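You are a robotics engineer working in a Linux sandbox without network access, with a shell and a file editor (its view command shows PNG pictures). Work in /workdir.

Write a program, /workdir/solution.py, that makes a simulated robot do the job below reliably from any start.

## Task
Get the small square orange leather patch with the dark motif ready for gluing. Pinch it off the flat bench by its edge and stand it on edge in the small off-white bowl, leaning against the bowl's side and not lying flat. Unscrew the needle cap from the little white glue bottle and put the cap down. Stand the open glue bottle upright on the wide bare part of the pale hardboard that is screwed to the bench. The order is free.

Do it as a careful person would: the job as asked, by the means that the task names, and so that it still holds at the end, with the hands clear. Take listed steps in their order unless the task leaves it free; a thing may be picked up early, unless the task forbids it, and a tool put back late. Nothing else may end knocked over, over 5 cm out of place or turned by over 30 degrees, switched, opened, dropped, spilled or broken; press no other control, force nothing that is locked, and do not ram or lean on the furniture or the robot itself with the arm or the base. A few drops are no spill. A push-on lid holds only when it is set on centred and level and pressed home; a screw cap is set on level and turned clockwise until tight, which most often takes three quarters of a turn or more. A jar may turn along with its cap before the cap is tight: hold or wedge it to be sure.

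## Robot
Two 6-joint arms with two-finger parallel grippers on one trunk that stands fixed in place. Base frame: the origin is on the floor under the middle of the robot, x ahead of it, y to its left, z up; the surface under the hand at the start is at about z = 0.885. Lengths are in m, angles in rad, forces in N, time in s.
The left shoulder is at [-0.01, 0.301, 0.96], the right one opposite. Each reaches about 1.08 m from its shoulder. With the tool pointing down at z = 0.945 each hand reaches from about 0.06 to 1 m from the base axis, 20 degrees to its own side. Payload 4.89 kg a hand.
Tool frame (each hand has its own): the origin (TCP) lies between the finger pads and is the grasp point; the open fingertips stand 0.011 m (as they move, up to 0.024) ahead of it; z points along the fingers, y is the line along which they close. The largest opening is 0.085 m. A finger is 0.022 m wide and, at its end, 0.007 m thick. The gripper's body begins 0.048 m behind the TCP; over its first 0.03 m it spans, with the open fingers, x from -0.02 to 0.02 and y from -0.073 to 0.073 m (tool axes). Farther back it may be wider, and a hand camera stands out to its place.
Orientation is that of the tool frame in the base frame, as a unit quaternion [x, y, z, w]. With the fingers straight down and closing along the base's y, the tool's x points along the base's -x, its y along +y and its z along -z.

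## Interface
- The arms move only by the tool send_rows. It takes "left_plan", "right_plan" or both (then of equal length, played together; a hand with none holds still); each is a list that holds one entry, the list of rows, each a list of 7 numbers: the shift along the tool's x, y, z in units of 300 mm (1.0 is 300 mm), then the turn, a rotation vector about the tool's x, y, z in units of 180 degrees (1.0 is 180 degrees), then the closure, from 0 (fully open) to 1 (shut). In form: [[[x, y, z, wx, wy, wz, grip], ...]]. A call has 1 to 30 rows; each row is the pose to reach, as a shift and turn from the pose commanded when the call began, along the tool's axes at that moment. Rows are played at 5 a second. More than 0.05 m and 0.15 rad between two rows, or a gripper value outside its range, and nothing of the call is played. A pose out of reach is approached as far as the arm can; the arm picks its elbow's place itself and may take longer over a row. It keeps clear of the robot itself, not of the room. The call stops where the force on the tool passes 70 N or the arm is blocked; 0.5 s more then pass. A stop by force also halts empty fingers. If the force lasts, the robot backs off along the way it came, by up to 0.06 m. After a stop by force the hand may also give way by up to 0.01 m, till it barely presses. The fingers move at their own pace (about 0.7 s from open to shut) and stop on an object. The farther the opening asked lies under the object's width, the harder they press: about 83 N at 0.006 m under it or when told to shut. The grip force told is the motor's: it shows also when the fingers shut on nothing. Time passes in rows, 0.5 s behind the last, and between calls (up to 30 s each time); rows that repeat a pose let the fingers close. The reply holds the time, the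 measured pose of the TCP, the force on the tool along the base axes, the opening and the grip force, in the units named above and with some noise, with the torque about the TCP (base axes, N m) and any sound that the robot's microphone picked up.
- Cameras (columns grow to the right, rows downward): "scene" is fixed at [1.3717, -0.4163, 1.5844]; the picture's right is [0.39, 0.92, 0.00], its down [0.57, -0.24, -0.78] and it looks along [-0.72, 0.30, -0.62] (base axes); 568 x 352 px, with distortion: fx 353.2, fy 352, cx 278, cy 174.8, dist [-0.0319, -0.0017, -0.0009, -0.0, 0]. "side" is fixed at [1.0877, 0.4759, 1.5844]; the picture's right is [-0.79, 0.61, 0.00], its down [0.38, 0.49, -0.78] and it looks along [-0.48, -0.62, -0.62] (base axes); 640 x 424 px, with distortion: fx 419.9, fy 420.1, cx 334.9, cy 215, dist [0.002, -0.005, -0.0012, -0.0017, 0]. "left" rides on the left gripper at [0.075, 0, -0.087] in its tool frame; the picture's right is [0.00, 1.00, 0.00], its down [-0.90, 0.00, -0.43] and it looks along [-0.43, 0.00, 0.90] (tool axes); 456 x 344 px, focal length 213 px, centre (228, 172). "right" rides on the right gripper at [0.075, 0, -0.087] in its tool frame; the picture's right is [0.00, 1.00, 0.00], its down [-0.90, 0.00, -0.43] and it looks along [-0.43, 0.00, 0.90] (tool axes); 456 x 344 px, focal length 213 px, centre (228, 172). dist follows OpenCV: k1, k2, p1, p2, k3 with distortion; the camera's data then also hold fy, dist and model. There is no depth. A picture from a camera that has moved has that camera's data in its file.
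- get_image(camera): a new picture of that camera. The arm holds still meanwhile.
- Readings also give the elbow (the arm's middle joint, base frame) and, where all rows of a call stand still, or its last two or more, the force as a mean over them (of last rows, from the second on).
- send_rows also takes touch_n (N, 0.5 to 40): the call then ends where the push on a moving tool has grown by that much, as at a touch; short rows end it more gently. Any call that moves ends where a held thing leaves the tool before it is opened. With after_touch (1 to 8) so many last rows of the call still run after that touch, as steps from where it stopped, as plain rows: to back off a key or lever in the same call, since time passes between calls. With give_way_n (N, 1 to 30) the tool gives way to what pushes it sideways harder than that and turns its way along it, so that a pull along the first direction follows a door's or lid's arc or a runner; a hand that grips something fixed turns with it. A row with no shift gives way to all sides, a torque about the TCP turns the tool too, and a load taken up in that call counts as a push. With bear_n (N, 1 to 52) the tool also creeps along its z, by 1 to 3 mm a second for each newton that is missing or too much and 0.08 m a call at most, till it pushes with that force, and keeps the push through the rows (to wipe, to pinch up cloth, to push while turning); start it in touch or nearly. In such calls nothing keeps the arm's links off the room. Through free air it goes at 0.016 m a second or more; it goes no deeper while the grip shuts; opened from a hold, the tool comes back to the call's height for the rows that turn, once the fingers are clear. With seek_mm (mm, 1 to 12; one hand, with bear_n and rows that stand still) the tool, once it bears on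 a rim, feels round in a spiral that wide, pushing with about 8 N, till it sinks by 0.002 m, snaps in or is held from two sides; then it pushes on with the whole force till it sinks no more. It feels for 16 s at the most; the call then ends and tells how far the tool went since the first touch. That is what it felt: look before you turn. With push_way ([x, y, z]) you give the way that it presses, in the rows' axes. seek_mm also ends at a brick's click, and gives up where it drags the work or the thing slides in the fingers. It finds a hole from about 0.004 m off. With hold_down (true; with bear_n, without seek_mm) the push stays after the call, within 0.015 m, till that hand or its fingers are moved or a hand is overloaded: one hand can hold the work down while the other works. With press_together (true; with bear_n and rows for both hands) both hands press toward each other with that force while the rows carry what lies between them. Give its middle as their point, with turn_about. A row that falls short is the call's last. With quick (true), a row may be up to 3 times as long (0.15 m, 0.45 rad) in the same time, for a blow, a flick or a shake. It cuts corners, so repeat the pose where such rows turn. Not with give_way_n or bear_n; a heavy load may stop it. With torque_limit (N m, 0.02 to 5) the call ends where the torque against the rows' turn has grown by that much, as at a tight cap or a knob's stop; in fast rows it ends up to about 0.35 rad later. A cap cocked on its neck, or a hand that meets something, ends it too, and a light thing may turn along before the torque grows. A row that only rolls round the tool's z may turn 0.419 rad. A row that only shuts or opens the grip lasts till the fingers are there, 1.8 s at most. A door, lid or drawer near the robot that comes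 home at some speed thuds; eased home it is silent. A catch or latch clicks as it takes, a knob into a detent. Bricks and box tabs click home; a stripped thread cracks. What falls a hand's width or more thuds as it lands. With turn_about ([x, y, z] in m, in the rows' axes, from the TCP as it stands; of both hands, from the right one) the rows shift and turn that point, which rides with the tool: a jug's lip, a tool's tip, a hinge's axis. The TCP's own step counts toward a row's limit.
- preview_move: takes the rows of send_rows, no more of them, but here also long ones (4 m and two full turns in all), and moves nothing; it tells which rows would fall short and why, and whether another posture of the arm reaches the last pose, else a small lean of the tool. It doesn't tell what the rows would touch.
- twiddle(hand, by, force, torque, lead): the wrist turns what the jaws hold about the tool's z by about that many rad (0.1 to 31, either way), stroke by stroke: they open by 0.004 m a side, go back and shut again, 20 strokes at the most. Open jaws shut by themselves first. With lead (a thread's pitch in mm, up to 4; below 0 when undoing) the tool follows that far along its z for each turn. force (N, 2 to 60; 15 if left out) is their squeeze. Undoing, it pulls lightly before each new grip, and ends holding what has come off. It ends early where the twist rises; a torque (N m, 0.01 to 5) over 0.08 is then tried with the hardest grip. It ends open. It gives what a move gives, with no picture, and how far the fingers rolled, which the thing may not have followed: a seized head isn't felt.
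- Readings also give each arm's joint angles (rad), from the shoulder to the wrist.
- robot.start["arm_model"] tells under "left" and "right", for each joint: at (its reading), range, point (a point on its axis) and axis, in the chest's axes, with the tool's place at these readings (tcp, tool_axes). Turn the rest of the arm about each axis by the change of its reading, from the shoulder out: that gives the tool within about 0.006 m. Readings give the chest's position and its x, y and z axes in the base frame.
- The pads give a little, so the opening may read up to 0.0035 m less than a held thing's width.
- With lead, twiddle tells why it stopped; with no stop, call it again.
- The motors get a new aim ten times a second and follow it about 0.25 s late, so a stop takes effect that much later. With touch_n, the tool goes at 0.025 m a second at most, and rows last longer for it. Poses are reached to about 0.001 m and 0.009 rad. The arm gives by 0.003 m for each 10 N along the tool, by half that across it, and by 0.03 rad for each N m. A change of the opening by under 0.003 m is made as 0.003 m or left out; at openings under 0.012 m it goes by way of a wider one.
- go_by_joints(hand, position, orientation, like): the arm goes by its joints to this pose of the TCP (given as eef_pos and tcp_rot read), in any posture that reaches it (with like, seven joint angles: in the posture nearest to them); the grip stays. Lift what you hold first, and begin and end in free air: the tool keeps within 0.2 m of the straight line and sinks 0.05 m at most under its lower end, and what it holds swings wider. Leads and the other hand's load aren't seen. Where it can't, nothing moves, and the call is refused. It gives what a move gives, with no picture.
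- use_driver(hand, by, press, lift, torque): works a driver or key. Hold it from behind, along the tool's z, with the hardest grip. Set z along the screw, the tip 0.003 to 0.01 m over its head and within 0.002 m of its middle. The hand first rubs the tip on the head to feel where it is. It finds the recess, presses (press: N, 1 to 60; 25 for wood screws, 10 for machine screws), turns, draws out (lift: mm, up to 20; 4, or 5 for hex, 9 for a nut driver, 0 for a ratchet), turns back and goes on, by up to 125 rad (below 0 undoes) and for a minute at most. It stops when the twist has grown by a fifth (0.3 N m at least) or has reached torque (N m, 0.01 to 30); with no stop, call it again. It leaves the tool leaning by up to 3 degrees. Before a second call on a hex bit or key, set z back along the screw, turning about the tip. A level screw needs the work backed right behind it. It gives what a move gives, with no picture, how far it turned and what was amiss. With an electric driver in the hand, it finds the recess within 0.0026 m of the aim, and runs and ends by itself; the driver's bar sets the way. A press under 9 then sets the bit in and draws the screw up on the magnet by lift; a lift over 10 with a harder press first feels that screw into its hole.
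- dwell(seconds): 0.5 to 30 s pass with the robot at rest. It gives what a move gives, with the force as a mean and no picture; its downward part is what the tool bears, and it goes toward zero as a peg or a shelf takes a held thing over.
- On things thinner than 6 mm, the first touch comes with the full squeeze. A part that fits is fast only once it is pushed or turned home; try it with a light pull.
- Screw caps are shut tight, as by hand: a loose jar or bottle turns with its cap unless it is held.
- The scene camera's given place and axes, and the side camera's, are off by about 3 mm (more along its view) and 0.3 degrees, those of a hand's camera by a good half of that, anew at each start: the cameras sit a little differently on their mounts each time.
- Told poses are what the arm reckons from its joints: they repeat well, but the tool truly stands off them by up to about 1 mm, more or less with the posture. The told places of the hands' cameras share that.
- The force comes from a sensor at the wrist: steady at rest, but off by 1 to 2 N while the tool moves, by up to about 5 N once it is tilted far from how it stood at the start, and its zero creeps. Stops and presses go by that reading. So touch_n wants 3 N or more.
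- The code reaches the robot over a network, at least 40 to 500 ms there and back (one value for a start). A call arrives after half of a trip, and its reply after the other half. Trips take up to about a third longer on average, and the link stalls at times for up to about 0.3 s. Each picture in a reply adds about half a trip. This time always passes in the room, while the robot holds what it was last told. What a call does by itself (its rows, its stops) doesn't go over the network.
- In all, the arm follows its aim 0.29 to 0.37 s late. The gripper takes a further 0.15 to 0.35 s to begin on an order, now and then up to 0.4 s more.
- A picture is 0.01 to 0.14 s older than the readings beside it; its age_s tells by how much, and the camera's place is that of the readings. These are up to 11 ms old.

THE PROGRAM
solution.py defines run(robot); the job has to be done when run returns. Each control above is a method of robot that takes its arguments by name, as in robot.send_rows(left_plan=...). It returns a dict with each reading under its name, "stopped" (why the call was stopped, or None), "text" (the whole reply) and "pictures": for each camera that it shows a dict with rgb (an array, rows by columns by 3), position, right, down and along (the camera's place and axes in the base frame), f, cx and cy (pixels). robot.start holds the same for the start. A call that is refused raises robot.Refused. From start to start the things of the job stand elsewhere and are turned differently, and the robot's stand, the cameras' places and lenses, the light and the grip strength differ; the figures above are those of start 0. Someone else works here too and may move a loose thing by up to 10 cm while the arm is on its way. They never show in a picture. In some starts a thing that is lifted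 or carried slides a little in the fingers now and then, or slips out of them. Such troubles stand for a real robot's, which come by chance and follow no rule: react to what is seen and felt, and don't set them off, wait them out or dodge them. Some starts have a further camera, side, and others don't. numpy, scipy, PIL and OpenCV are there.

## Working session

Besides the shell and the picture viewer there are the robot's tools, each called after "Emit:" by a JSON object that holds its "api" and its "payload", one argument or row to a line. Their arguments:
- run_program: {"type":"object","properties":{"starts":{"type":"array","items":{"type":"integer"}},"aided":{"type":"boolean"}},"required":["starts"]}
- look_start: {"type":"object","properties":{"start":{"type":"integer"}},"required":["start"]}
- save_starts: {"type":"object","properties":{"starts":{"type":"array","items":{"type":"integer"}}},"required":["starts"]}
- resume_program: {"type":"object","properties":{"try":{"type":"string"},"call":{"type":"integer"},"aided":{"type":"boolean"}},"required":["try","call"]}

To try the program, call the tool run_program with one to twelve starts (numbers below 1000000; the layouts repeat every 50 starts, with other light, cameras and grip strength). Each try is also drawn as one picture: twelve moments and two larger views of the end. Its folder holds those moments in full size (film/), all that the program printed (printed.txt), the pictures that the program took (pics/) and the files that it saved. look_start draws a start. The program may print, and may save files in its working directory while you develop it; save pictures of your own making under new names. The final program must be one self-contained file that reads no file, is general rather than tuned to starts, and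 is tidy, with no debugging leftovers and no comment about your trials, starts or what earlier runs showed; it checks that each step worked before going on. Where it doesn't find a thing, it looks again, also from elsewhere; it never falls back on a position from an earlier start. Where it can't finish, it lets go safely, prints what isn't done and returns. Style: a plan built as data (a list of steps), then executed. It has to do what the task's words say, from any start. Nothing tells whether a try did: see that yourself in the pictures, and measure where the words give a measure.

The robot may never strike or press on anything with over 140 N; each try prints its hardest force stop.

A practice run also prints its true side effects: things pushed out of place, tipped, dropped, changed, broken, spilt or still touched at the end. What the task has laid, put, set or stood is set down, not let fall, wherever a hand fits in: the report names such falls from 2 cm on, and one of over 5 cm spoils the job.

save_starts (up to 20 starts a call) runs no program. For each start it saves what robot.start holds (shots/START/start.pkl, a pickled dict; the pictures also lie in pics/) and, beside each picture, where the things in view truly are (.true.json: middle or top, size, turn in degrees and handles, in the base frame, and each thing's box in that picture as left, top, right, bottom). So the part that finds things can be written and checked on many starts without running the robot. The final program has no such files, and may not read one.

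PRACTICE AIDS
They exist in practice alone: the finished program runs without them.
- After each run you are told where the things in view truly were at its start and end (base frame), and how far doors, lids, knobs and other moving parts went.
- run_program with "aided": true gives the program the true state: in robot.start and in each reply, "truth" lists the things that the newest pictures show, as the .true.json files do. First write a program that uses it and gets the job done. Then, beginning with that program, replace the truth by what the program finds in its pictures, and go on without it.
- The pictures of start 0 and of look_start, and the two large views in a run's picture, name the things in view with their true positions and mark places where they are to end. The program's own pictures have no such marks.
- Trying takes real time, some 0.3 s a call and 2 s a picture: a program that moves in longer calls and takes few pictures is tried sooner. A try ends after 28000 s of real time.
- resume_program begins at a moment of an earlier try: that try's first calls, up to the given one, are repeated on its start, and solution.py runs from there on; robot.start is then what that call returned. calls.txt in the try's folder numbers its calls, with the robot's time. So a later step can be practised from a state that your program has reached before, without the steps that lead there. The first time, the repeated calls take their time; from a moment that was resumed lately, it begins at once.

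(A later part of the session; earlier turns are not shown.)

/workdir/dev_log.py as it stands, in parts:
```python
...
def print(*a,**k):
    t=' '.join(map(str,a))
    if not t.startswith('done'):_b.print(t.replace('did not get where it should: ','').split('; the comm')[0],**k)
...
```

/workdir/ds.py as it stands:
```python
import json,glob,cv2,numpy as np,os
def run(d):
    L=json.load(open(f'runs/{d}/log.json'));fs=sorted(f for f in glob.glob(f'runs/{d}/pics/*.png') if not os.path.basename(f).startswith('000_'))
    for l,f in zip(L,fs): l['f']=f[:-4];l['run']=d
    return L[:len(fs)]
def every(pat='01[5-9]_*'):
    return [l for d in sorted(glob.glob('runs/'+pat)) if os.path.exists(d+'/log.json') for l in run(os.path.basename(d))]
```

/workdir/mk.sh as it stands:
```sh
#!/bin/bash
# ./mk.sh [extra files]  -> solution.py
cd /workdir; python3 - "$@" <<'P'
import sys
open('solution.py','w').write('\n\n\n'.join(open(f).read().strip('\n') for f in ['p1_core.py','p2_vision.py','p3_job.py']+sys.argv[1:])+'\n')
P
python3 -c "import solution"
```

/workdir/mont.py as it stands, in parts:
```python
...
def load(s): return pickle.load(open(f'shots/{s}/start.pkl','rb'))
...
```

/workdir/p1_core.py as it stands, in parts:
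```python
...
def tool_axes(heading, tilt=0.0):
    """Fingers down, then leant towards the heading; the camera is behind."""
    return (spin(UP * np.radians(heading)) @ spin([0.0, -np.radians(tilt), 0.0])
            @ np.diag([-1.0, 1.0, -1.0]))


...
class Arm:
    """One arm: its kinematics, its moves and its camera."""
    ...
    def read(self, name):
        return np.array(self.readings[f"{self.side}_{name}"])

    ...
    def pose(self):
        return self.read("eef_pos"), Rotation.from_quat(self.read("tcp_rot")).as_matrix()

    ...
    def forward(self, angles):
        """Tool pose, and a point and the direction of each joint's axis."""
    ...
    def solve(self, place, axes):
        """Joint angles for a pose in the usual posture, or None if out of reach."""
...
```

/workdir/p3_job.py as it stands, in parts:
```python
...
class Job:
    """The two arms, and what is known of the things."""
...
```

```bash
cd /workdir && cat > mv.py <<'E'
import json,sys
M=json.load(open(f'runs/{sys.argv[1]}/moves.json'));a=int(sys.argv[2]);b=int(sys.argv[3])
for k,m in enumerate(M):
    if a<=m[0]<=b:print(k,m[0],m[1],m[3],m[4],(m[5] or '').replace('stopped in ','')[:70],m[6],m[7],m[8],m[9])
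E
python3 mv.py 030_start13 40 130
```

```text
13 41.5 grip_bottle l 1  [0.8021, 0.148, 1.1237] 0.0462 0.0 [-0.3, -0.6, -0.1]
14 43.9 grip_bottle l 8  [0.8652, 0.1252, 1.0399] 0.0462 0.0 [-0.7, 0.4, 0.4]
15 45.1 grip_bottle l 2  [0.8656, 0.1256, 1.0079] 0.0462 0.0 [-0.8, -0.2, 0.5]
16 46.5 grip_bottle l 3  [0.8909, 0.1127, 0.9783] 0.0462 0.1 [-0.8, 0.0, 0.3]
17 49.4 grip_bottle l 8  [0.9064, 0.1059, 0.9617] 0.0462 0.1 [-0.7, 0.1, 0.2]
18 53.0 grip_bottle l 12  [0.9292, 0.0948, 0.9359] 0.0462 0.0 [-0.6, -0.2, 0.0]
19 55.5 grip_bottle l 1  [0.929, 0.0946, 0.9361] 0.0296 30.7 [-0.7, -0.2, -0.1]
20 57.0 grip_bottle l 3  [0.929, 0.0946, 0.9361] 0.0296 31.3 [-0.7, -0.1, 0.1]
21 59.9 stand_bottle l 7  [0.919, 0.1002, 0.9587] 0.0289 24.2 [-0.3, -0.3, -0.4]
22 62.9 stand_bottle l 11  [0.7281, 0.1187, 0.9584] 0.0289 24.1 [-0.5, -0.3, 0.2]
23 68.2 stand_bottle l 22  [0.6347, -0.3844, 0.9546] 0.0296 28.5 [0.1, 0.3, -0.3]
24 69.5 stand_bottle l 2 row 2 (left hand): the force on the tool changed by as much as was ask [0.6353, -0.3834, 0.9541] 0.0296 28.1 [-0.4, 0.1, -0.3]
25 70.9 release_bottle l 1  [0.6353, -0.3834, 0.9544] 0.0469 0.0 [-0.2, 0.1, 0.1]
26 74.1 release_bottle l 12  [0.6091, -0.3425, 1.0038] 0.0462 0.0 [-0.3, -0.8, -0.2]
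27 75.3 use l 2  [0.6087, -0.3421, 1.0405] 0.0462 0.1 [-0.5, -0.1, 0.1]
28 80.9 use l 24  [0.4037, 0.4509, 1.1984] 0.0462 0.0 [0.1, 0.0, -0.1]
29 82.1 use l 2  [0.4018, 0.4599, 1.2007] 0.0462 0.0 [-0.2, -0.5, 0.1]
30 85.6 views_of_spot r 13  [0.6382, -0.3896, 1.0481] 0.0503 0.0 [-0.1, 0.1, -0.2]
31 87.2 views_of_spot r 2  [0.6383, -0.3907, 1.0479] 0.0503 0.1 [0.2, 0.3, -0.3]
32 90.3 views_of_spot r 10  [0.6385, -0.3896, 1.0482] 0.0503 0.1 [-0.2, -0.3, 0.1]
33 93.3 views_of_spot r 11  [0.6387, -0.3901, 1.0482] 0.0503 0.1 [0.1, 0.1, 0.4]
34 97.8 views_of_spot r 17  [0.638, -0.3902, 1.0477] 0.0503 0.1 [0.3, 0.1, 0.3]
35 102.3 views_of_spot r 18  [0.6383, -0.39, 1.0475] 0.0503 0.0 [0.0, 0.1, 0.2]
36 106.4 use r 14  [0.5194, -0.4247, 1.1244] 0.0503 0.1 [0.1, -0.2, -0.4]
37 110.2 use r 15  [0.4001, -0.4601, 1.2004] 0.0503 0.1 [0.5, -0.1, 0.1]
38 111.2 grip_bottle l 1  [0.4018, 0.4598, 1.2005] 0.0462 0.1 [0.4, 0.1, -0.4]
39 116.8 grip_bottle l 24  [0.5882, -0.3072, 1.042] 0.0462 0.1 [-0.5, 0.4, -0.2]
40 117.9 grip_bottle l 1  [0.5891, -0.3072, 1.0417] 0.0462 0.1 [-0.1, -0.1, -0.3]
41 119.3 grip_bottle l 3  [0.5865, -0.3078, 0.981] 0.0462 0.1 [-0.4, -0.3, 0.2]
42 120.7 grip_bottle l 3  [0.6023, -0.3348, 0.955] 0.0462 0.1 [-0.7, -0.4, 0.2]
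43 124.2 let_go l 11  [0.5782, -0.2955, 0.993] 0.0462 0.0 [-0.4, -0.2, -0.2]
44 125.6 use l 3  [0.5785, -0.2951, 1.0405] 0.0462 0.1 [-0.8, -0.2, -0.4]
```

View /workdir/runs/030_start13/film.png

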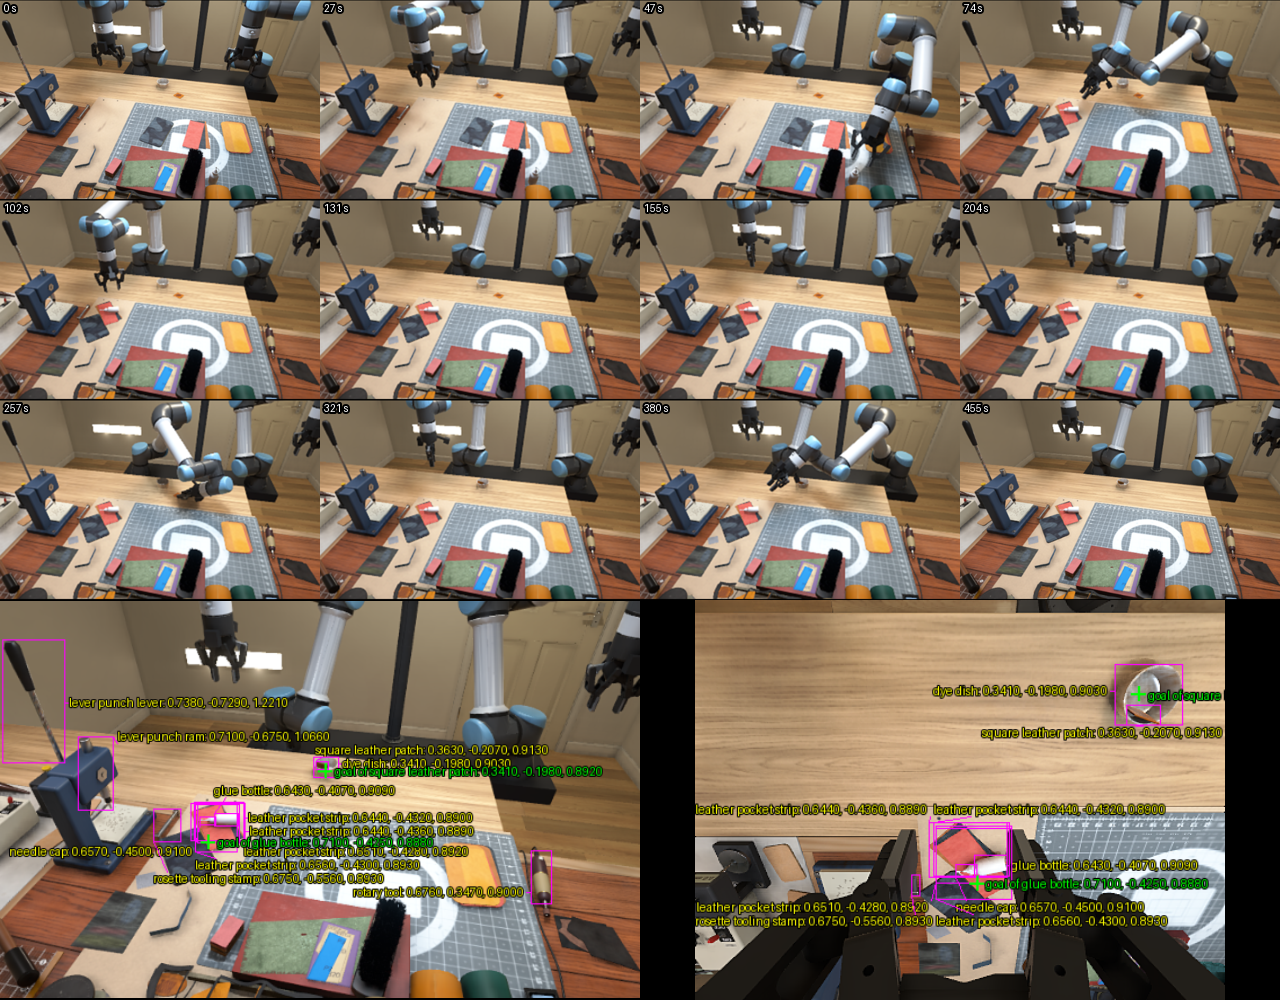

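```bash
cd /workdir && sed -n 30,45p runs/030_start13/calls.txt | cut -c1-160; cat > dev_peek.py <<'E'
def run(robot):
    job=Job(robot);arm=job.left
    r=robot.get_image(camera='left')
    for t in r['truth']:
        if t['name'] in('glue bottle','needle cap'):print(t)
    print(arm.pose[0],arm.read('gripper_width'))
E
./mk.sh dev_peek.py
```

```text
30 57.0 s send_rows
31 59.9 s send_rows
32 62.9 s send_rows
33 68.2 s send_rows
34 69.5 s send_rows
35 70.9 s send_rows
36 74.1 s send_rows
37 75.3 s send_rows
38 80.9 s send_rows
39 82.1 s send_rows
40 85.6 s send_rows
41 85.8 s get_image
42 87.2 s send_rows
43 87.4 s get_image
44 90.3 s send_rows
45 93.3 s send_rows
```

Emit:
{"api": "resume_program", "payload": {
  "try": "030_start13",
  "call": 31,
  "aided": true
}}

```text
start 13: the program ran to its end; ended at 60 s after 1 calls; force stops 0; side effects: glue bottle is still touched; picture: runs/031_start13/film.png
truly, at the start (base frame, m): square leather patch middle [0.421, -0.09, 0.886], turned -161.0 degrees; dye dish middle [0.34, -0.198, 0.903], turned 140.0 degrees; glue bottle middle [0.938, 0.091, 0.923], turned -90.0 degrees; bare hardboard top [0.71, -0.425, 0.888], turned -90.0 degrees; rounded leather panel middle [0.68, 0.213, 0.891], turned -89.0 degrees; rounded leather panel middle [0.686, 0.206, 0.893], turned -86.0 degrees; rounded leather panel middle [0.695, 0.192, 0.896], turned -85.0 degrees; rounded leather panel middle [0.697, 0.197, 0.894], turned -83.0 degrees; lever punch ram middle [0.71, -0.675, 1.066], slid to -0.0 (shut 0.0, open 0.036); rotary tool switch middle [0.641, 0.351, 0.918], slid to 0.0 (shut 0.0, open 0.007); rosette tooling stamp middle [0.675, -0.556, 0.893], turned -90.0 degrees; rotary tool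 middle [0.676, 0.347, 0.9], turned -6.0 degrees; leather pocket strip middle [0.703, 0.034, 0.89], turned -86.0 degrees; leather pocket strip middle [0.706, 0.025, 0.892], turned -90.0 degrees; leather pocket strip middle [0.715, 0.013, 0.894], turned -98.0 degrees; leather pocket strip middle [0.717, 0.013, 0.895], turned -98.0 degrees
truly, at the end (base frame, m): square leather patch middle [0.421, -0.09, 0.886], turned -161.0 degrees; dye dish middle [0.34, -0.198, 0.903], turned 140.0 degrees; glue bottle middle [0.927, 0.096, 0.923], turned -95.0 degrees; bare hardboard top [0.71, -0.425, 0.888], turned -90.0 degrees; needle cap middle [0.928, 0.098, 0.968], turned -95.0 degrees; horsehair brush middle [0.94, 0.008, 0.934], turned -100.0 degrees; P800 sandpaper piece middle [0.96, -0.07, 0.913], its own corners [[0.907, -0.028, 0.914], [0.898, -0.104, 0.914], [1.017, -0.111, 0.913], [1.019, -0.035, 0.913]], 100% lying open; P320 sandpaper piece middle [0.97, -0.07, 0.915], its own corners [[0.924, -0.045, 0.915], [0.922, -0.089, 0.916], [1.019, -0.092, 0.914], [1.016, -0.056, 0.914]], 100% lying open; P1000 sandpaper piece middle [0.965, -0.072, 0.914], its own corners [[0.918, -0.04, 0.915], [0.914, -0.092, 0.915], [1.014, -0.104, 0.914], [1.014, -0.051, 0.914]], 100% lying open; P2000 sandpaper piece middle [0.943, -0.079, 0.914], its own corners [[0.91, -0.053, 0.914], [0.904, -0.092, 0.915], [0.963, -0.106, 0.914], [0.994, -0.067, 0.913]], 100% lying open; grid mat middle [0.779, 0.0, 0.889], turned -90.0 degrees; extra-fine sandpaper piece middle [0.972, -0.082, 0.915], its own corners [[0.93, -0.054, 0.916], [0.921, -0.087, 0.916], [1.019, -0.11, 0.915], [1.018, -0.077, 0.915]], 100% lying open; punching board middle [0.939, -0.089, 0.901], turned -90.0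 degrees; edge sponge middle [0.984, 0.287, 0.898]; sponge tray middle [0.984, 0.287, 0.895], turned -84.0 degrees; leather pocket strip middle [0.717, 0.013, 0.895], turned -98.0 degrees
truly, parts that move: lever punch ram slides from 0 (shut) to 36 (open) mm: -0 at the start, -0 to -0 on the way, -0 at the end; rotary tool switch slides from 0 (shut) to 7 (open) mm: 0 at the start, 0 to 0 on the way, 0 at the end; lever punch lever turns from 0 (shut) to 90 (open) degrees: -0 at the start, -0 to -0 on the way, -0 at the end; sanding drum turns from 0 (shut) to 360 (open) degrees: 0 at the start, 0 to 0 on the way, 0 at the end
{'name': 'glue bottle', 'centre': [0.927, 0.096, 0.923], 'size': [0.03, 0.03, 0.066], 'yaw': -95.0, 'tilt': 1, 'foot_top_z': [0.889, 0.956]}
{'name': 'needle cap', 'centre': [0.928, 0.098, 0.968], 'size': [0.022, 0.018, 0.039], 'yaw': -95.0, 'tilt': 1, 'foot_top_z': [0.948, 0.988]}
[0.9191 0.1002 0.9586] 0.0289
```

```bash
cd /workdir && python3 - <<'E'
import json,glob
for d in sorted(glob.glob('runs/02[89]_*')+glob.glob('runs/030_*')):
    M=json.load(open(d+'/moves.json'))
    k=[i for i,m in enumerate(M) if m[1]=='stand_bottle']
    g=M[k[0]-1]
    c=[m for m in M if m[1]=='put_cap_down']
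    print(d[5:],'grasp',g[7],g[8],'|',' '.join(f'{M[i][7]*1000:.1f}/{M[i][8]:.0f}' for i in k),'| dz %.1f'%((M[k[-1]][6][2]-g[6][2])*1000),'| cap',' '.join(f'{m[7]*1000:.1f}' for m in c[:3]),c[-3][6][2] if c else None)
E
head -c 1500 runs/030_start7/printed.txt; echo; python3 mv.py 030_start7 225 420 | head -70
```

```text
028_start1 grasp 0.0288 15.3 | 28.8/16 28.8/16 28.8/16 28.8/15 28.8/15 | dz -1.5 | cap 18.2 18.2 18.2 1.0418
028_start2 grasp 0.0297 16.8 | 29.7/17 29.7/16 29.7/17 29.7/16 29.7/16 | dz -1.4 | cap 19.5 19.5 19.5 0.9128
029_start1 grasp 0.0288 15.2 | 28.8/15 28.8/15 28.8/15 28.8/15 28.8/16 | dz -1.5 | cap 18.2 18.2 18.2 0.9125
029_start12 grasp 0.0291 18.9 | 29.1/19 29.1/19 29.1/18 29.1/19 29.1/19 | dz -1.5 | cap 18.2 18.2 18.2 0.9132
029_start13 grasp 0.0296 31.2 | 29.6/31 29.6/30 29.6/29 29.6/29 29.6/29 | dz -1.4 | cap 19.0 19.0 19.0 0.9126
029_start3 grasp 0.0293 18.3 | 29.3/18 29.3/18 29.3/18 29.3/18 29.3/18 | dz -1.6 | cap 19.5 19.5 19.5 0.9125
029_start4 grasp 0.0292 15.3 | 29.2/15 29.2/15 29.2/15 29.2/15 29.2/14 | dz -1.4 | cap 19.6 19.6 19.1 0.9127
029_start6 grasp 0.0292 15.5 | 29.2/16 29.2/16 29.2/16 29.2/16 29.2/16 | dz -1.6 | cap 19.6 19.6 19.6 0.9128
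030_start0 grasp 0.0295 30.7 | 29.5/31 29.5/31 29.5/30 29.5/30 29.5/31 | dz -1.7 | cap 19.1 19.1 19.1 0.9125
030_start10 grasp 0.0292 27.4 | 29.2/27 29.2/28 28.8/25 28.8/25 28.8/25 | dz -0.9 | cap 19.6 19.6 19.2 0.9122
030_start11 grasp 0.0296 16.2 | 29.6/16 28.9/15 28.9/14 28.9/14 28.9/14 | dz -0.7 | cap 18.2 18.2 18.2 0.9123
030_start13 grasp 0.0296 31.3 | 28.9/24 28.9/24 29.6/28 29.6/28 | dz 18.0 | cap  None
030_start14 grasp 0.0296 19.2 | 29.6/20 29.2/16 28.8/16 28.8/16 28.8/16 | dz -0.4 | cap 19.2 19.2 19.2 0.9129
030_start15 grasp 0.0288 20.0 | 28.8/19 28.8/20 28.8/20 28.8/20 28.8/20 | dz -1.3 | cap 19.2 19.2 19.2 0.9128
030_start16 grasp 0.0296 16.7 | 29.6/17 29.6/16 29.6/16 29.6/16 29.6/16 | dz -1.7 | cap 19.6 19.6 19.6 0.9125
030_start17 grasp 0.0292 19.5 | 29.2/19 29.2/19 29.2/19 29.2/19 29.2/20 | dz -1.6 | cap 19.6 19.6 19.2 0.9124
030_start5 grasp 0.0296 27.3 | 29.6/26 28.8/24 28.8/25 28.8/25 28.8/25 | dz -0.9 | cap 19.2 19.2 19.2 0.9114
030_start7 grasp 0.0297 19.9 | 29.7/19 28.8/17 28.8/17 28.8/17 28.8/16 | dz 1.1 | cap 18.5 18.5 18.5 0.9127
030_start8 grasp 0.0295 31.8 | 29.5/32 29.5/32 29.2/27 29.2/27 29.2/27 | dz -1.5 | cap 19.3 19.3 19.3 0.9127
030_start9 grasp 0.0292 14.7 | 28.8/15 28.8/14 28.8/15 28.8/15 28.8/15 | dz 0.8 | cap 19.6 19.6 19.6 0.9124
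carry_patch: the right hand stopped in row 2 (right hand): the arm was blocked (upper arm on something outside)
letting go: the right hand stopped in row 2 (right hand): the arm was blocked (upper arm on something outside)
patch_leans: the right hand stopped in row 2 (right hand): the arm was blocked (upper arm on something outside)
letting go: the right hand stopped in row 2 (right hand): the arm was blocked (upper arm on something outside)
survey: the right hand stopped in row 2 (right hand): the arm was blocked (upper arm on something outside)
letting go: the right hand stopped in row 2 (right hand): the arm was blocked (upper arm on something outside)
survey: the right hand stopped in row 2 (right hand): the arm was blocked (upper arm on something outside)
letting go: the right hand stopped in row 2 (right hand): the arm was blocked (upper arm on something outside)
survey: the right hand stopped in row 2 (right hand): the arm was blocked (upper arm on something outside)
letting go: the right hand stopped in row 2 (right hand): the arm was blocked (upper arm on something outside)
survey: the right hand stopped in row 2 (right hand): the arm was blocked (upper arm on something outside)
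letting go: the right hand stopped in row 2 (right hand): the arm was blocked (upper arm on something outside)
survey: the right hand stopped in row 2 (right hand): the arm was blocked (upper arm on something outside)
letting go: the right hand stopped in row 2 (right hand): the arm was block
88 226.1 unscrew_cap r 14  [0.5919, -0.3442, 0.9744] 0.0185 39.9 [-0.2, -0.1, 0.1]
89 227.7 unscrew_cap r 4  [0.5917, -0.344, 0.9798] 0.0185 40.4 [-0.2, -0.3, -0.5]
90 230.0 unscrew_cap r 7  [0.5928, -0.3439, 0.9902] 0.0185 40.6 [0.0, -0.6, -0.7]
91 232.8 put_cap_down r 10  [0.6684, -0.3414, 0.9905] 0.0185 40.3 [-0.2, -0.2, -0.4]
92 237.1 put_cap_down r 17  [0.6685, -0.3412, 0.9212] 0.0185 40.0 [0.0, -0.3, 0.3]
93 240.2 put_cap_down r 17 row 12 (right hand): the force on the tool changed by as much as was a [0.6688, -0.3411, 0.9127] 0.0185 40.2 [-0.1, -0.5, 0.3]
94 241.4 put_cap_down r 1  [0.6687, -0.3411, 0.9127] 0.0304 0.1 [-0.1, -0.3, -0.2]
95 245.1 put_cap_down r 14  [0.6684, -0.3414, 1.053] 0.0304 0.1 [-0.2, -0.3, -0.2]
96 246.5 release_bottle l 1  [0.5819, -0.3277, 0.9168] 0.0464 0.1 [1.4, -2.2, 0.6]
97 249.8 release_bottle l 12  [0.5531, -0.2823, 0.9614] 0.0464 0.1 [1.1, -2.4, 0.2]
98 251.2 use l 3  [0.553, -0.2826, 1.0405] 0.0464 0.1 [1.0, -2.4, 0.3]
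99 257.0 use l 24  [0.4, 0.4602, 1.1984] 0.0464 0.0 [-0.6, -0.7, 0.0]
100 258.4 views_of_spot r 3  [0.5888, -0.3412, 1.0478] 0.0304 0.0 [0.2, -0.4, -0.2]
101 262.2 lookouts r 13  [0.3498, -0.3296, 1.2799] 0.0304 0.0 [0.2, -0.3, 0.0]
102 266.2 use r 9  [0.4004, -0.4602, 1.2003] 0.0304 0.1 [-0.4, -0.3, -0.1]
103 269.7 lookouts l 13  [0.3503, 0.1503, 1.2809] 0.0464 0.1 [-0.4, 0.1, -0.1]
104 274.4 use l 13  [0.3999, 0.4595, 1.2] 0.0464 0.0 [-0.6, -0.8, -0.3]
105 276.0 pinch_patch r 1  [0.4003, -0.4602, 1.2003] 0.0504 0.1 [-0.2, -0.2, 0.0]
106 280.9 pinch_patch r 20  [0.3709, 0.1339, 1.0384] 0.0504 0.0 [-1.7, 0.6, -1.3]
107 283.2 pinch_patch r 7  [0.369, 0.1343, 0.9564] 0.0504 0.0 [-2.4, 0.4, -0.8]
108 286.0 pinch_patch r 8  [0.3693, 0.1343, 0.919] 0.0504 0.0 [-2.1, 0.5, -0.8]
109 287.6 pinch_patch r 2  [0.3698, 0.1335, 0.912] 0.0504 0.1 [-2.3, 0.8, -0.7]
110 290.4 pinch_patch r 13 row 10 (right hand): the force on the tool changed by as much as was a [0.3701, 0.134, 0.906] 0.0504 0.1 [-1.9, 0.6, -0.6]
111 291.8 pinch_patch r 2  [0.3701, 0.1341, 0.906] 0.0504 0.3 [-1.7, 0.4, 1.6]
112 293.7 pinch_patch r 1  [0.3705, 0.1341, 0.9067] 0.042 7.7 [-0.8, 1.2, 4.0]
113 295.1 pinch_patch r 3  [0.3705, 0.1341, 0.9067] 0.042 7.8 [-0.9, 1.3, 4.0]
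114 297.6 pinch_patch r 8  [0.3701, 0.1346, 0.9226] 0.042 7.3 [-2.1, 0.5, -1.0]
115 300.7 carry_patch r 9  [0.37, 0.1345, 0.9828] 0.042 8.2 [-2.2, 0.7, -1.4]
116 304.3 carry_patch r 14  [0.37, 0.1341, 0.9823] 0.042 7.2 [-0.5, -0.2, 0.0]
117 310.0 hover_by_bowl r 24 row 24 (right hand): the arm was blocked (hand on something outside);  [0.3688, -0.5023, 0.9806] 0.042 7.2 [-0.5, -0.4, -0.4]
118 316.0 hover_by_bowl r 2 row 2 (right hand): the arm was blocked (upper arm on something outsid [0.3693, -0.5031, 0.9833] 0.042 7.2 [-0.4, -0.8, 0.0]
119 317.1 let_go r 24 row 2 (right hand): the arm was blocked (upper arm on something outsid [0.3692, -0.5031, 0.9837] 0.042 7.5 [-0.4, -0.6, -0.1]
120 318.3 let_go r 24 row 2 (right hand): the arm was blocked (upper arm on something outsid [0.369, -0.5023, 0.9839] 0.042 6.9 [-0.2, -0.7, -0.4]
121 319.7 look_into_bowl r 2  [0.3688, -0.5019, 0.9974] 0.042 7.7 [-0.4, -0.4, -0.6]
122 322.5 look_into_bowl r 2 row 2 (right hand): the arm was blocked (upper arm on something outsid [0.3692, -0.5048, 0.9992] 0.042 7.3 [0.0, -0.3, -0.1]
123 323.6 look_into_bowl r 2 row 2 (right hand): the arm was blocked (upper arm on something outsid [0.3692, -0.5075, 0.9988] 0.042 7.5 [0.0, -0.5, -0.1]
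124 325.4 let_go r 24 row 2 (right hand): the arm was blocked (upper arm on something outsid [0.3694, -0.5067, 0.9987] 0.042 6.9 [-0.2, -0.3, -0.1]
125 327.4 let_go r 24 row 2 (right hand): the arm was blocked (upper arm on something outsid [0.3694, -0.5061, 0.9992] 0.042 7.5 [0.0, -0.2, -0.3]
126 328.4 lookouts r 3 row 2 (right hand): the arm was blocked (upper arm on something outsid [0.3693, -0.5059, 0.999] 0.042 7.6 [-0.1, -0.2, -0.2]
127 329.8 lookouts r 3  [0.3691, -0.5056, 1.0405] 0.042 7.7 [0.0, -0.6, -0.3]
128 333.1 lookouts r 19 row 4 (right hand): the arm was blocked (hand on something outside); t [0.3688, -0.5002, 1.0457] 0.042 7.0 [-0.3, -0.5, -0.1]
129 337.6 lookouts r 18  [0.3495, -0.3301, 1.2805] 0.042 7.5 [-0.4, -0.5, -0.7]
130 341.4 use r 9  [0.4001, -0.4601, 1.2004] 0.042 7.5 [-0.4, -0.1, -0.3]
131 344.9 lookouts l 13  [0.3498, 0.1497, 1.2797] 0.0464 0.2 [-0.5, -0.2, -0.3]
132 349.2 use l 13  [0.3998, 0.46, 1.1997] 0.0464 0.0 [-0.4, -0.7, 0.0]
133 352.9 lookouts r 14  [0.3515, -0.08, 1.2809] 0.042 7.7 [-0.3, -0.4, -0.4]
134 358.9 lookouts r 16 row 14 (right hand): the arm was blocked (upper arm on something outsi [0.3467, -0.4856, 1.2825] 0.042 7.6 [-0.2, -0.5, -0.4]
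135 359.9 lookouts r 3 row 2 (right hand): the arm was blocked (upper arm on something outsid [0.3465, -0.4877, 1.2826] 0.042 7.5 [-0.2, -0.3, -0.2]
136 362.4 let_go r 22 row 2 (right hand): the arm was blocked (upper arm on something outsid [0.3461, -0.4852, 1.2839] 0.042 7.4 [-0.2, -0.4, -0.3]
137 363.4 let_go r 22 row 2 (right hand): the arm was blocked (upper arm on something outsid [0.3461, -0.4843, 1.2835] 0.042 7.9 [-0.1, -0.4, -0.3]
138 366.7 look_into_bowl r 12  [0.363, -0.4614, 0.9964] 0.042 7.1 [-0.3, -0.4, -0.2]
139 368.5 lookouts r 3  [0.363, -0.4614, 1.0404] 0.042 7.5 [-0.3, -0.4, -0.2]
140 371.6 lookouts r 11  [0.3497, -0.3292, 1.2792] 0.042 7.4 [0.1, -0.6, -0.5]
141 375.4 use r 9  [0.401, -0.4602, 1.2007] 0.042 7.2 [0.0, 0.0, -0.3]
142 378.9 lookouts l 13  [0.35, 0.15, 1.2802] 0.0464 0.0 [-0.5, -0.4, -0.2]
143 383.1 use l 13  [0.4008, 0.4598, 1.2002] 0.0464 0.0 [-0.6, -0.9, 0.3]
144 386.8 lookouts r 14  [0.3479, -0.0802, 1.2805] 0.042 7.8 [-0.2, -0.5, -0.2]
145 391.2 lookouts r 16 row 14 (right hand): the arm was blocked (upper arm on something outsi [0.35, -0.4855, 1.2787] 0.042 8.0 [0.2, -0.3, -0.5]
146 393.3 lookouts r 3 row 2 (right hand): the arm was blocked (upper arm on something outsid [0.3494, -0.4887, 1.2791] 0.042 7.3 [-0.4, -0.1, -0.2]
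147 394.3 let_go r 22 row 2 (right hand): the arm was blocked (upper arm on something outsid [0.3493, -0.4884, 1.2786] 0.042 7.4 [-0.3, -0.4, -0.1]
148 395.3 let_go r 22 row 2 (right hand): the arm was blocked (upper arm on something outsid [0.3482, -0.4869, 1.278] 0.042 8.2 [-0.2, -0.3, 0.0]
149 398.7 look_into_bowl r 12  [0.363, -0.4616, 0.9963] 0.042 7.5 [-0.4, 0.2, 0.3]
150 400.6 lookouts r 3  [0.3629, -0.4613, 1.0398] 0.042 7.6 [-0.1, -0.2, -0.4]
151 403.6 lookouts r 11  [0.3498, -0.3314, 1.2803] 0.042 7.7 [-0.2, -0.4, -0.2]
152 407.2 use r 8  [0.3996, -0.4605, 1.2005] 0.042 7.1 [-0.2, -0.1, 0.2]
153 410.7 lookouts l 13  [0.3505, 0.1497, 1.2809] 0.0464 0.1 [-0.3, -0.6, -0.1]
154 415.0 use l 13  [0.3994, 0.4605, 1.2] 0.0464 0.1 [-0.9, -0.5, -0.1]
155 418.6 lookouts r 14  [0.349, -0.0802, 1.279] 0.042 7.3 [-0.3, -0.7, 0.0]
```

View /workdir/runs/030_start7/film.png

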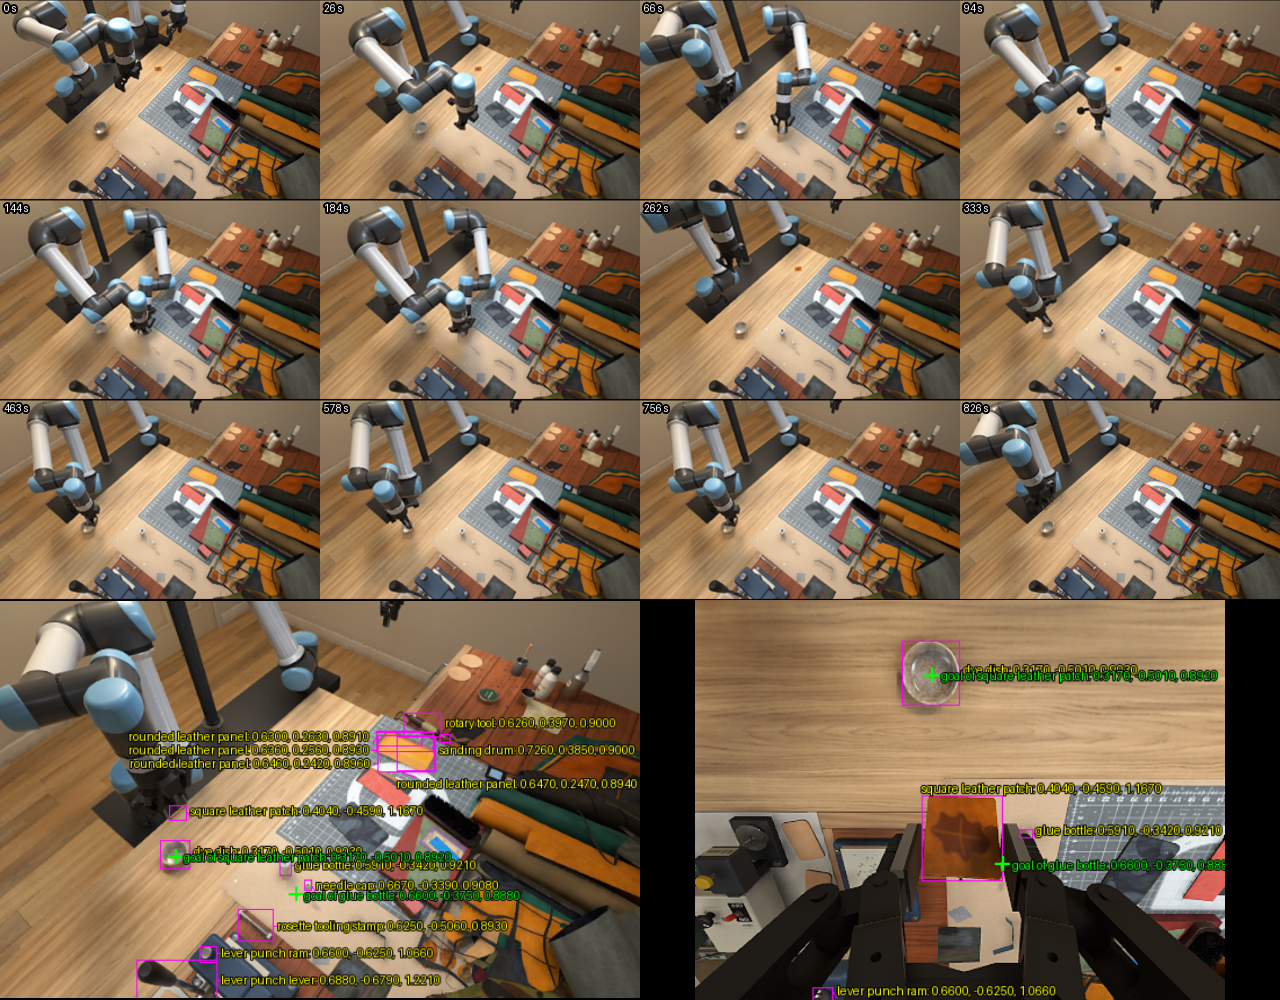

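```bash
cd /workdir && cat > k1.py <<'E'
import pickle,json,glob
exec(open('p1_core.py').read())
np.set_printoptions(precision=3,suppress=True,linewidth=170)
class R:pass
def arms(s):
    r=R();r.start=pickle.load(open(f'shots/{s}/start.pkl','rb'));rd=dict(r.start)
    return Arm(r,'left',rd),Arm(r,'right',rd)
if __name__=='__main__':
    L,Rr=arms(7)
    for a in(L,Rr):
        print(a.side,a.rest,'\n',a.points,'\n',a.pivots,'\n',a.limits.T)
    for p,ax in(((0.347,-0.4856,1.2825),tool_axes(0)),((0.369,-.503,.983),tool_axes(90))):
        q=Rr.solve(np.array(p),ax);print(q,Rr.forward(q)[2][:3],Rr.forward(q)[3][1])
E
python3 k1.py; ls runs/030_start7/film; python3 - <<'E'
from ds import *
import os;os.chdir('/workdir')
E
```

```text
left [ 0.337 -0.054  0.     1.457  1.403  1.571  0.336] 
 [[0.06  0.42  0.96 ]
 [0.014 0.29  0.96 ]
 [0.014 0.29  0.96 ]
 [0.036 0.421 1.385]
 [0.401 0.293 1.45 ]
 [0.359 0.173 1.45 ]
 [0.453 0.14  1.35 ]] 
 [[ 0.     0.    -1.   ]
 [ 0.331  0.944  0.   ]
 [ 0.     0.     0.   ]
 [ 0.331  0.944  0.   ]
 [-0.331 -0.944  0.   ]
 [ 0.944 -0.331 -0.   ]
 [ 0.    -0.001  1.   ]] 
 [[-2.967 -1.658  0.035 -1.152 -2.967 -3.054]
 [ 2.967  1.955  2.862  4.765  2.967  3.054]]
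right [ 0.026 -0.125  0.     1.515  1.39   1.57   0.026] 
 [[ 0.06  -0.42   0.96 ]
 [ 0.056 -0.282  0.96 ]
 [ 0.056 -0.282  0.96 ]
 [ 0.007 -0.414  1.382]
 [ 0.392 -0.404  1.453]
 [ 0.389 -0.278  1.453]
 [ 0.489 -0.275  1.353]] 
 [[ 0.     0.     1.   ]
 [-0.026  1.     0.   ]
 [ 0.     0.     0.   ]
 [-0.026  1.     0.   ]
 [ 0.026 -1.     0.   ]
 [-1.    -0.026 -0.001]
 [ 0.001  0.001 -1.   ]] 
 [[-2.967 -1.658  0.035 -1.152 -2.967 -3.054]
 [ 2.967  1.955  2.862  4.765  2.967  3.054]]
[-0.697 -0.451  0.     1.539  1.089  1.571 -0.697] [[ 0.06  -0.42   0.96 ]
 [ 0.149 -0.314  0.96 ]
 [-0.078 -0.296  1.343]] [0.642 0.767 0.   ]
[-0.694 -0.445  0.     2.323  1.878  1.571 -2.265] [[ 0.06  -0.42   0.96 ]
 [ 0.148 -0.314  0.96 ]
 [-0.076 -0.298  1.344]] [0.64  0.769 0.   ]
00_0s.png
01_26s.png
02_66s.png
03_94s.png
04_144s.png
05_184s.png
06_262s.png
07_333s.png
08_463s.png
09_578s.png
10_756s.png
11_826s.png
```

```bash
cd /workdir && python3 - <<'E'
import cv2,glob
fs=sorted(glob.glob('runs/030_start7/film/*.png'));print(fs)
a=cv2.imread(fs[7]);b=cv2.imread(fs[8]);print(a.shape)
h,w=a.shape[:2]
c=lambda i:cv2.resize(i[:int(h*.75),:w//2],None,fx=1.7,fy=1.7,interpolation=cv2.INTER_CUBIC)
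import numpy as np
cv2.imwrite('v/a.png',np.hstack([c(a),c(b)]))
E
```

```text
['runs/030_start7/film/00_0s.png', 'runs/030_start7/film/01_26s.png', 'runs/030_start7/film/02_66s.png', 'runs/030_start7/film/03_94s.png', 'runs/030_start7/film/04_144s.png', 'runs/030_start7/film/05_184s.png', 'runs/030_start7/film/06_262s.png', 'runs/030_start7/film/07_333s.png', 'runs/030_start7/film/08_463s.png', 'runs/030_start7/film/09_578s.png', 'runs/030_start7/film/10_756s.png', 'runs/030_start7/film/11_826s.png']
(400, 640, 3)
```

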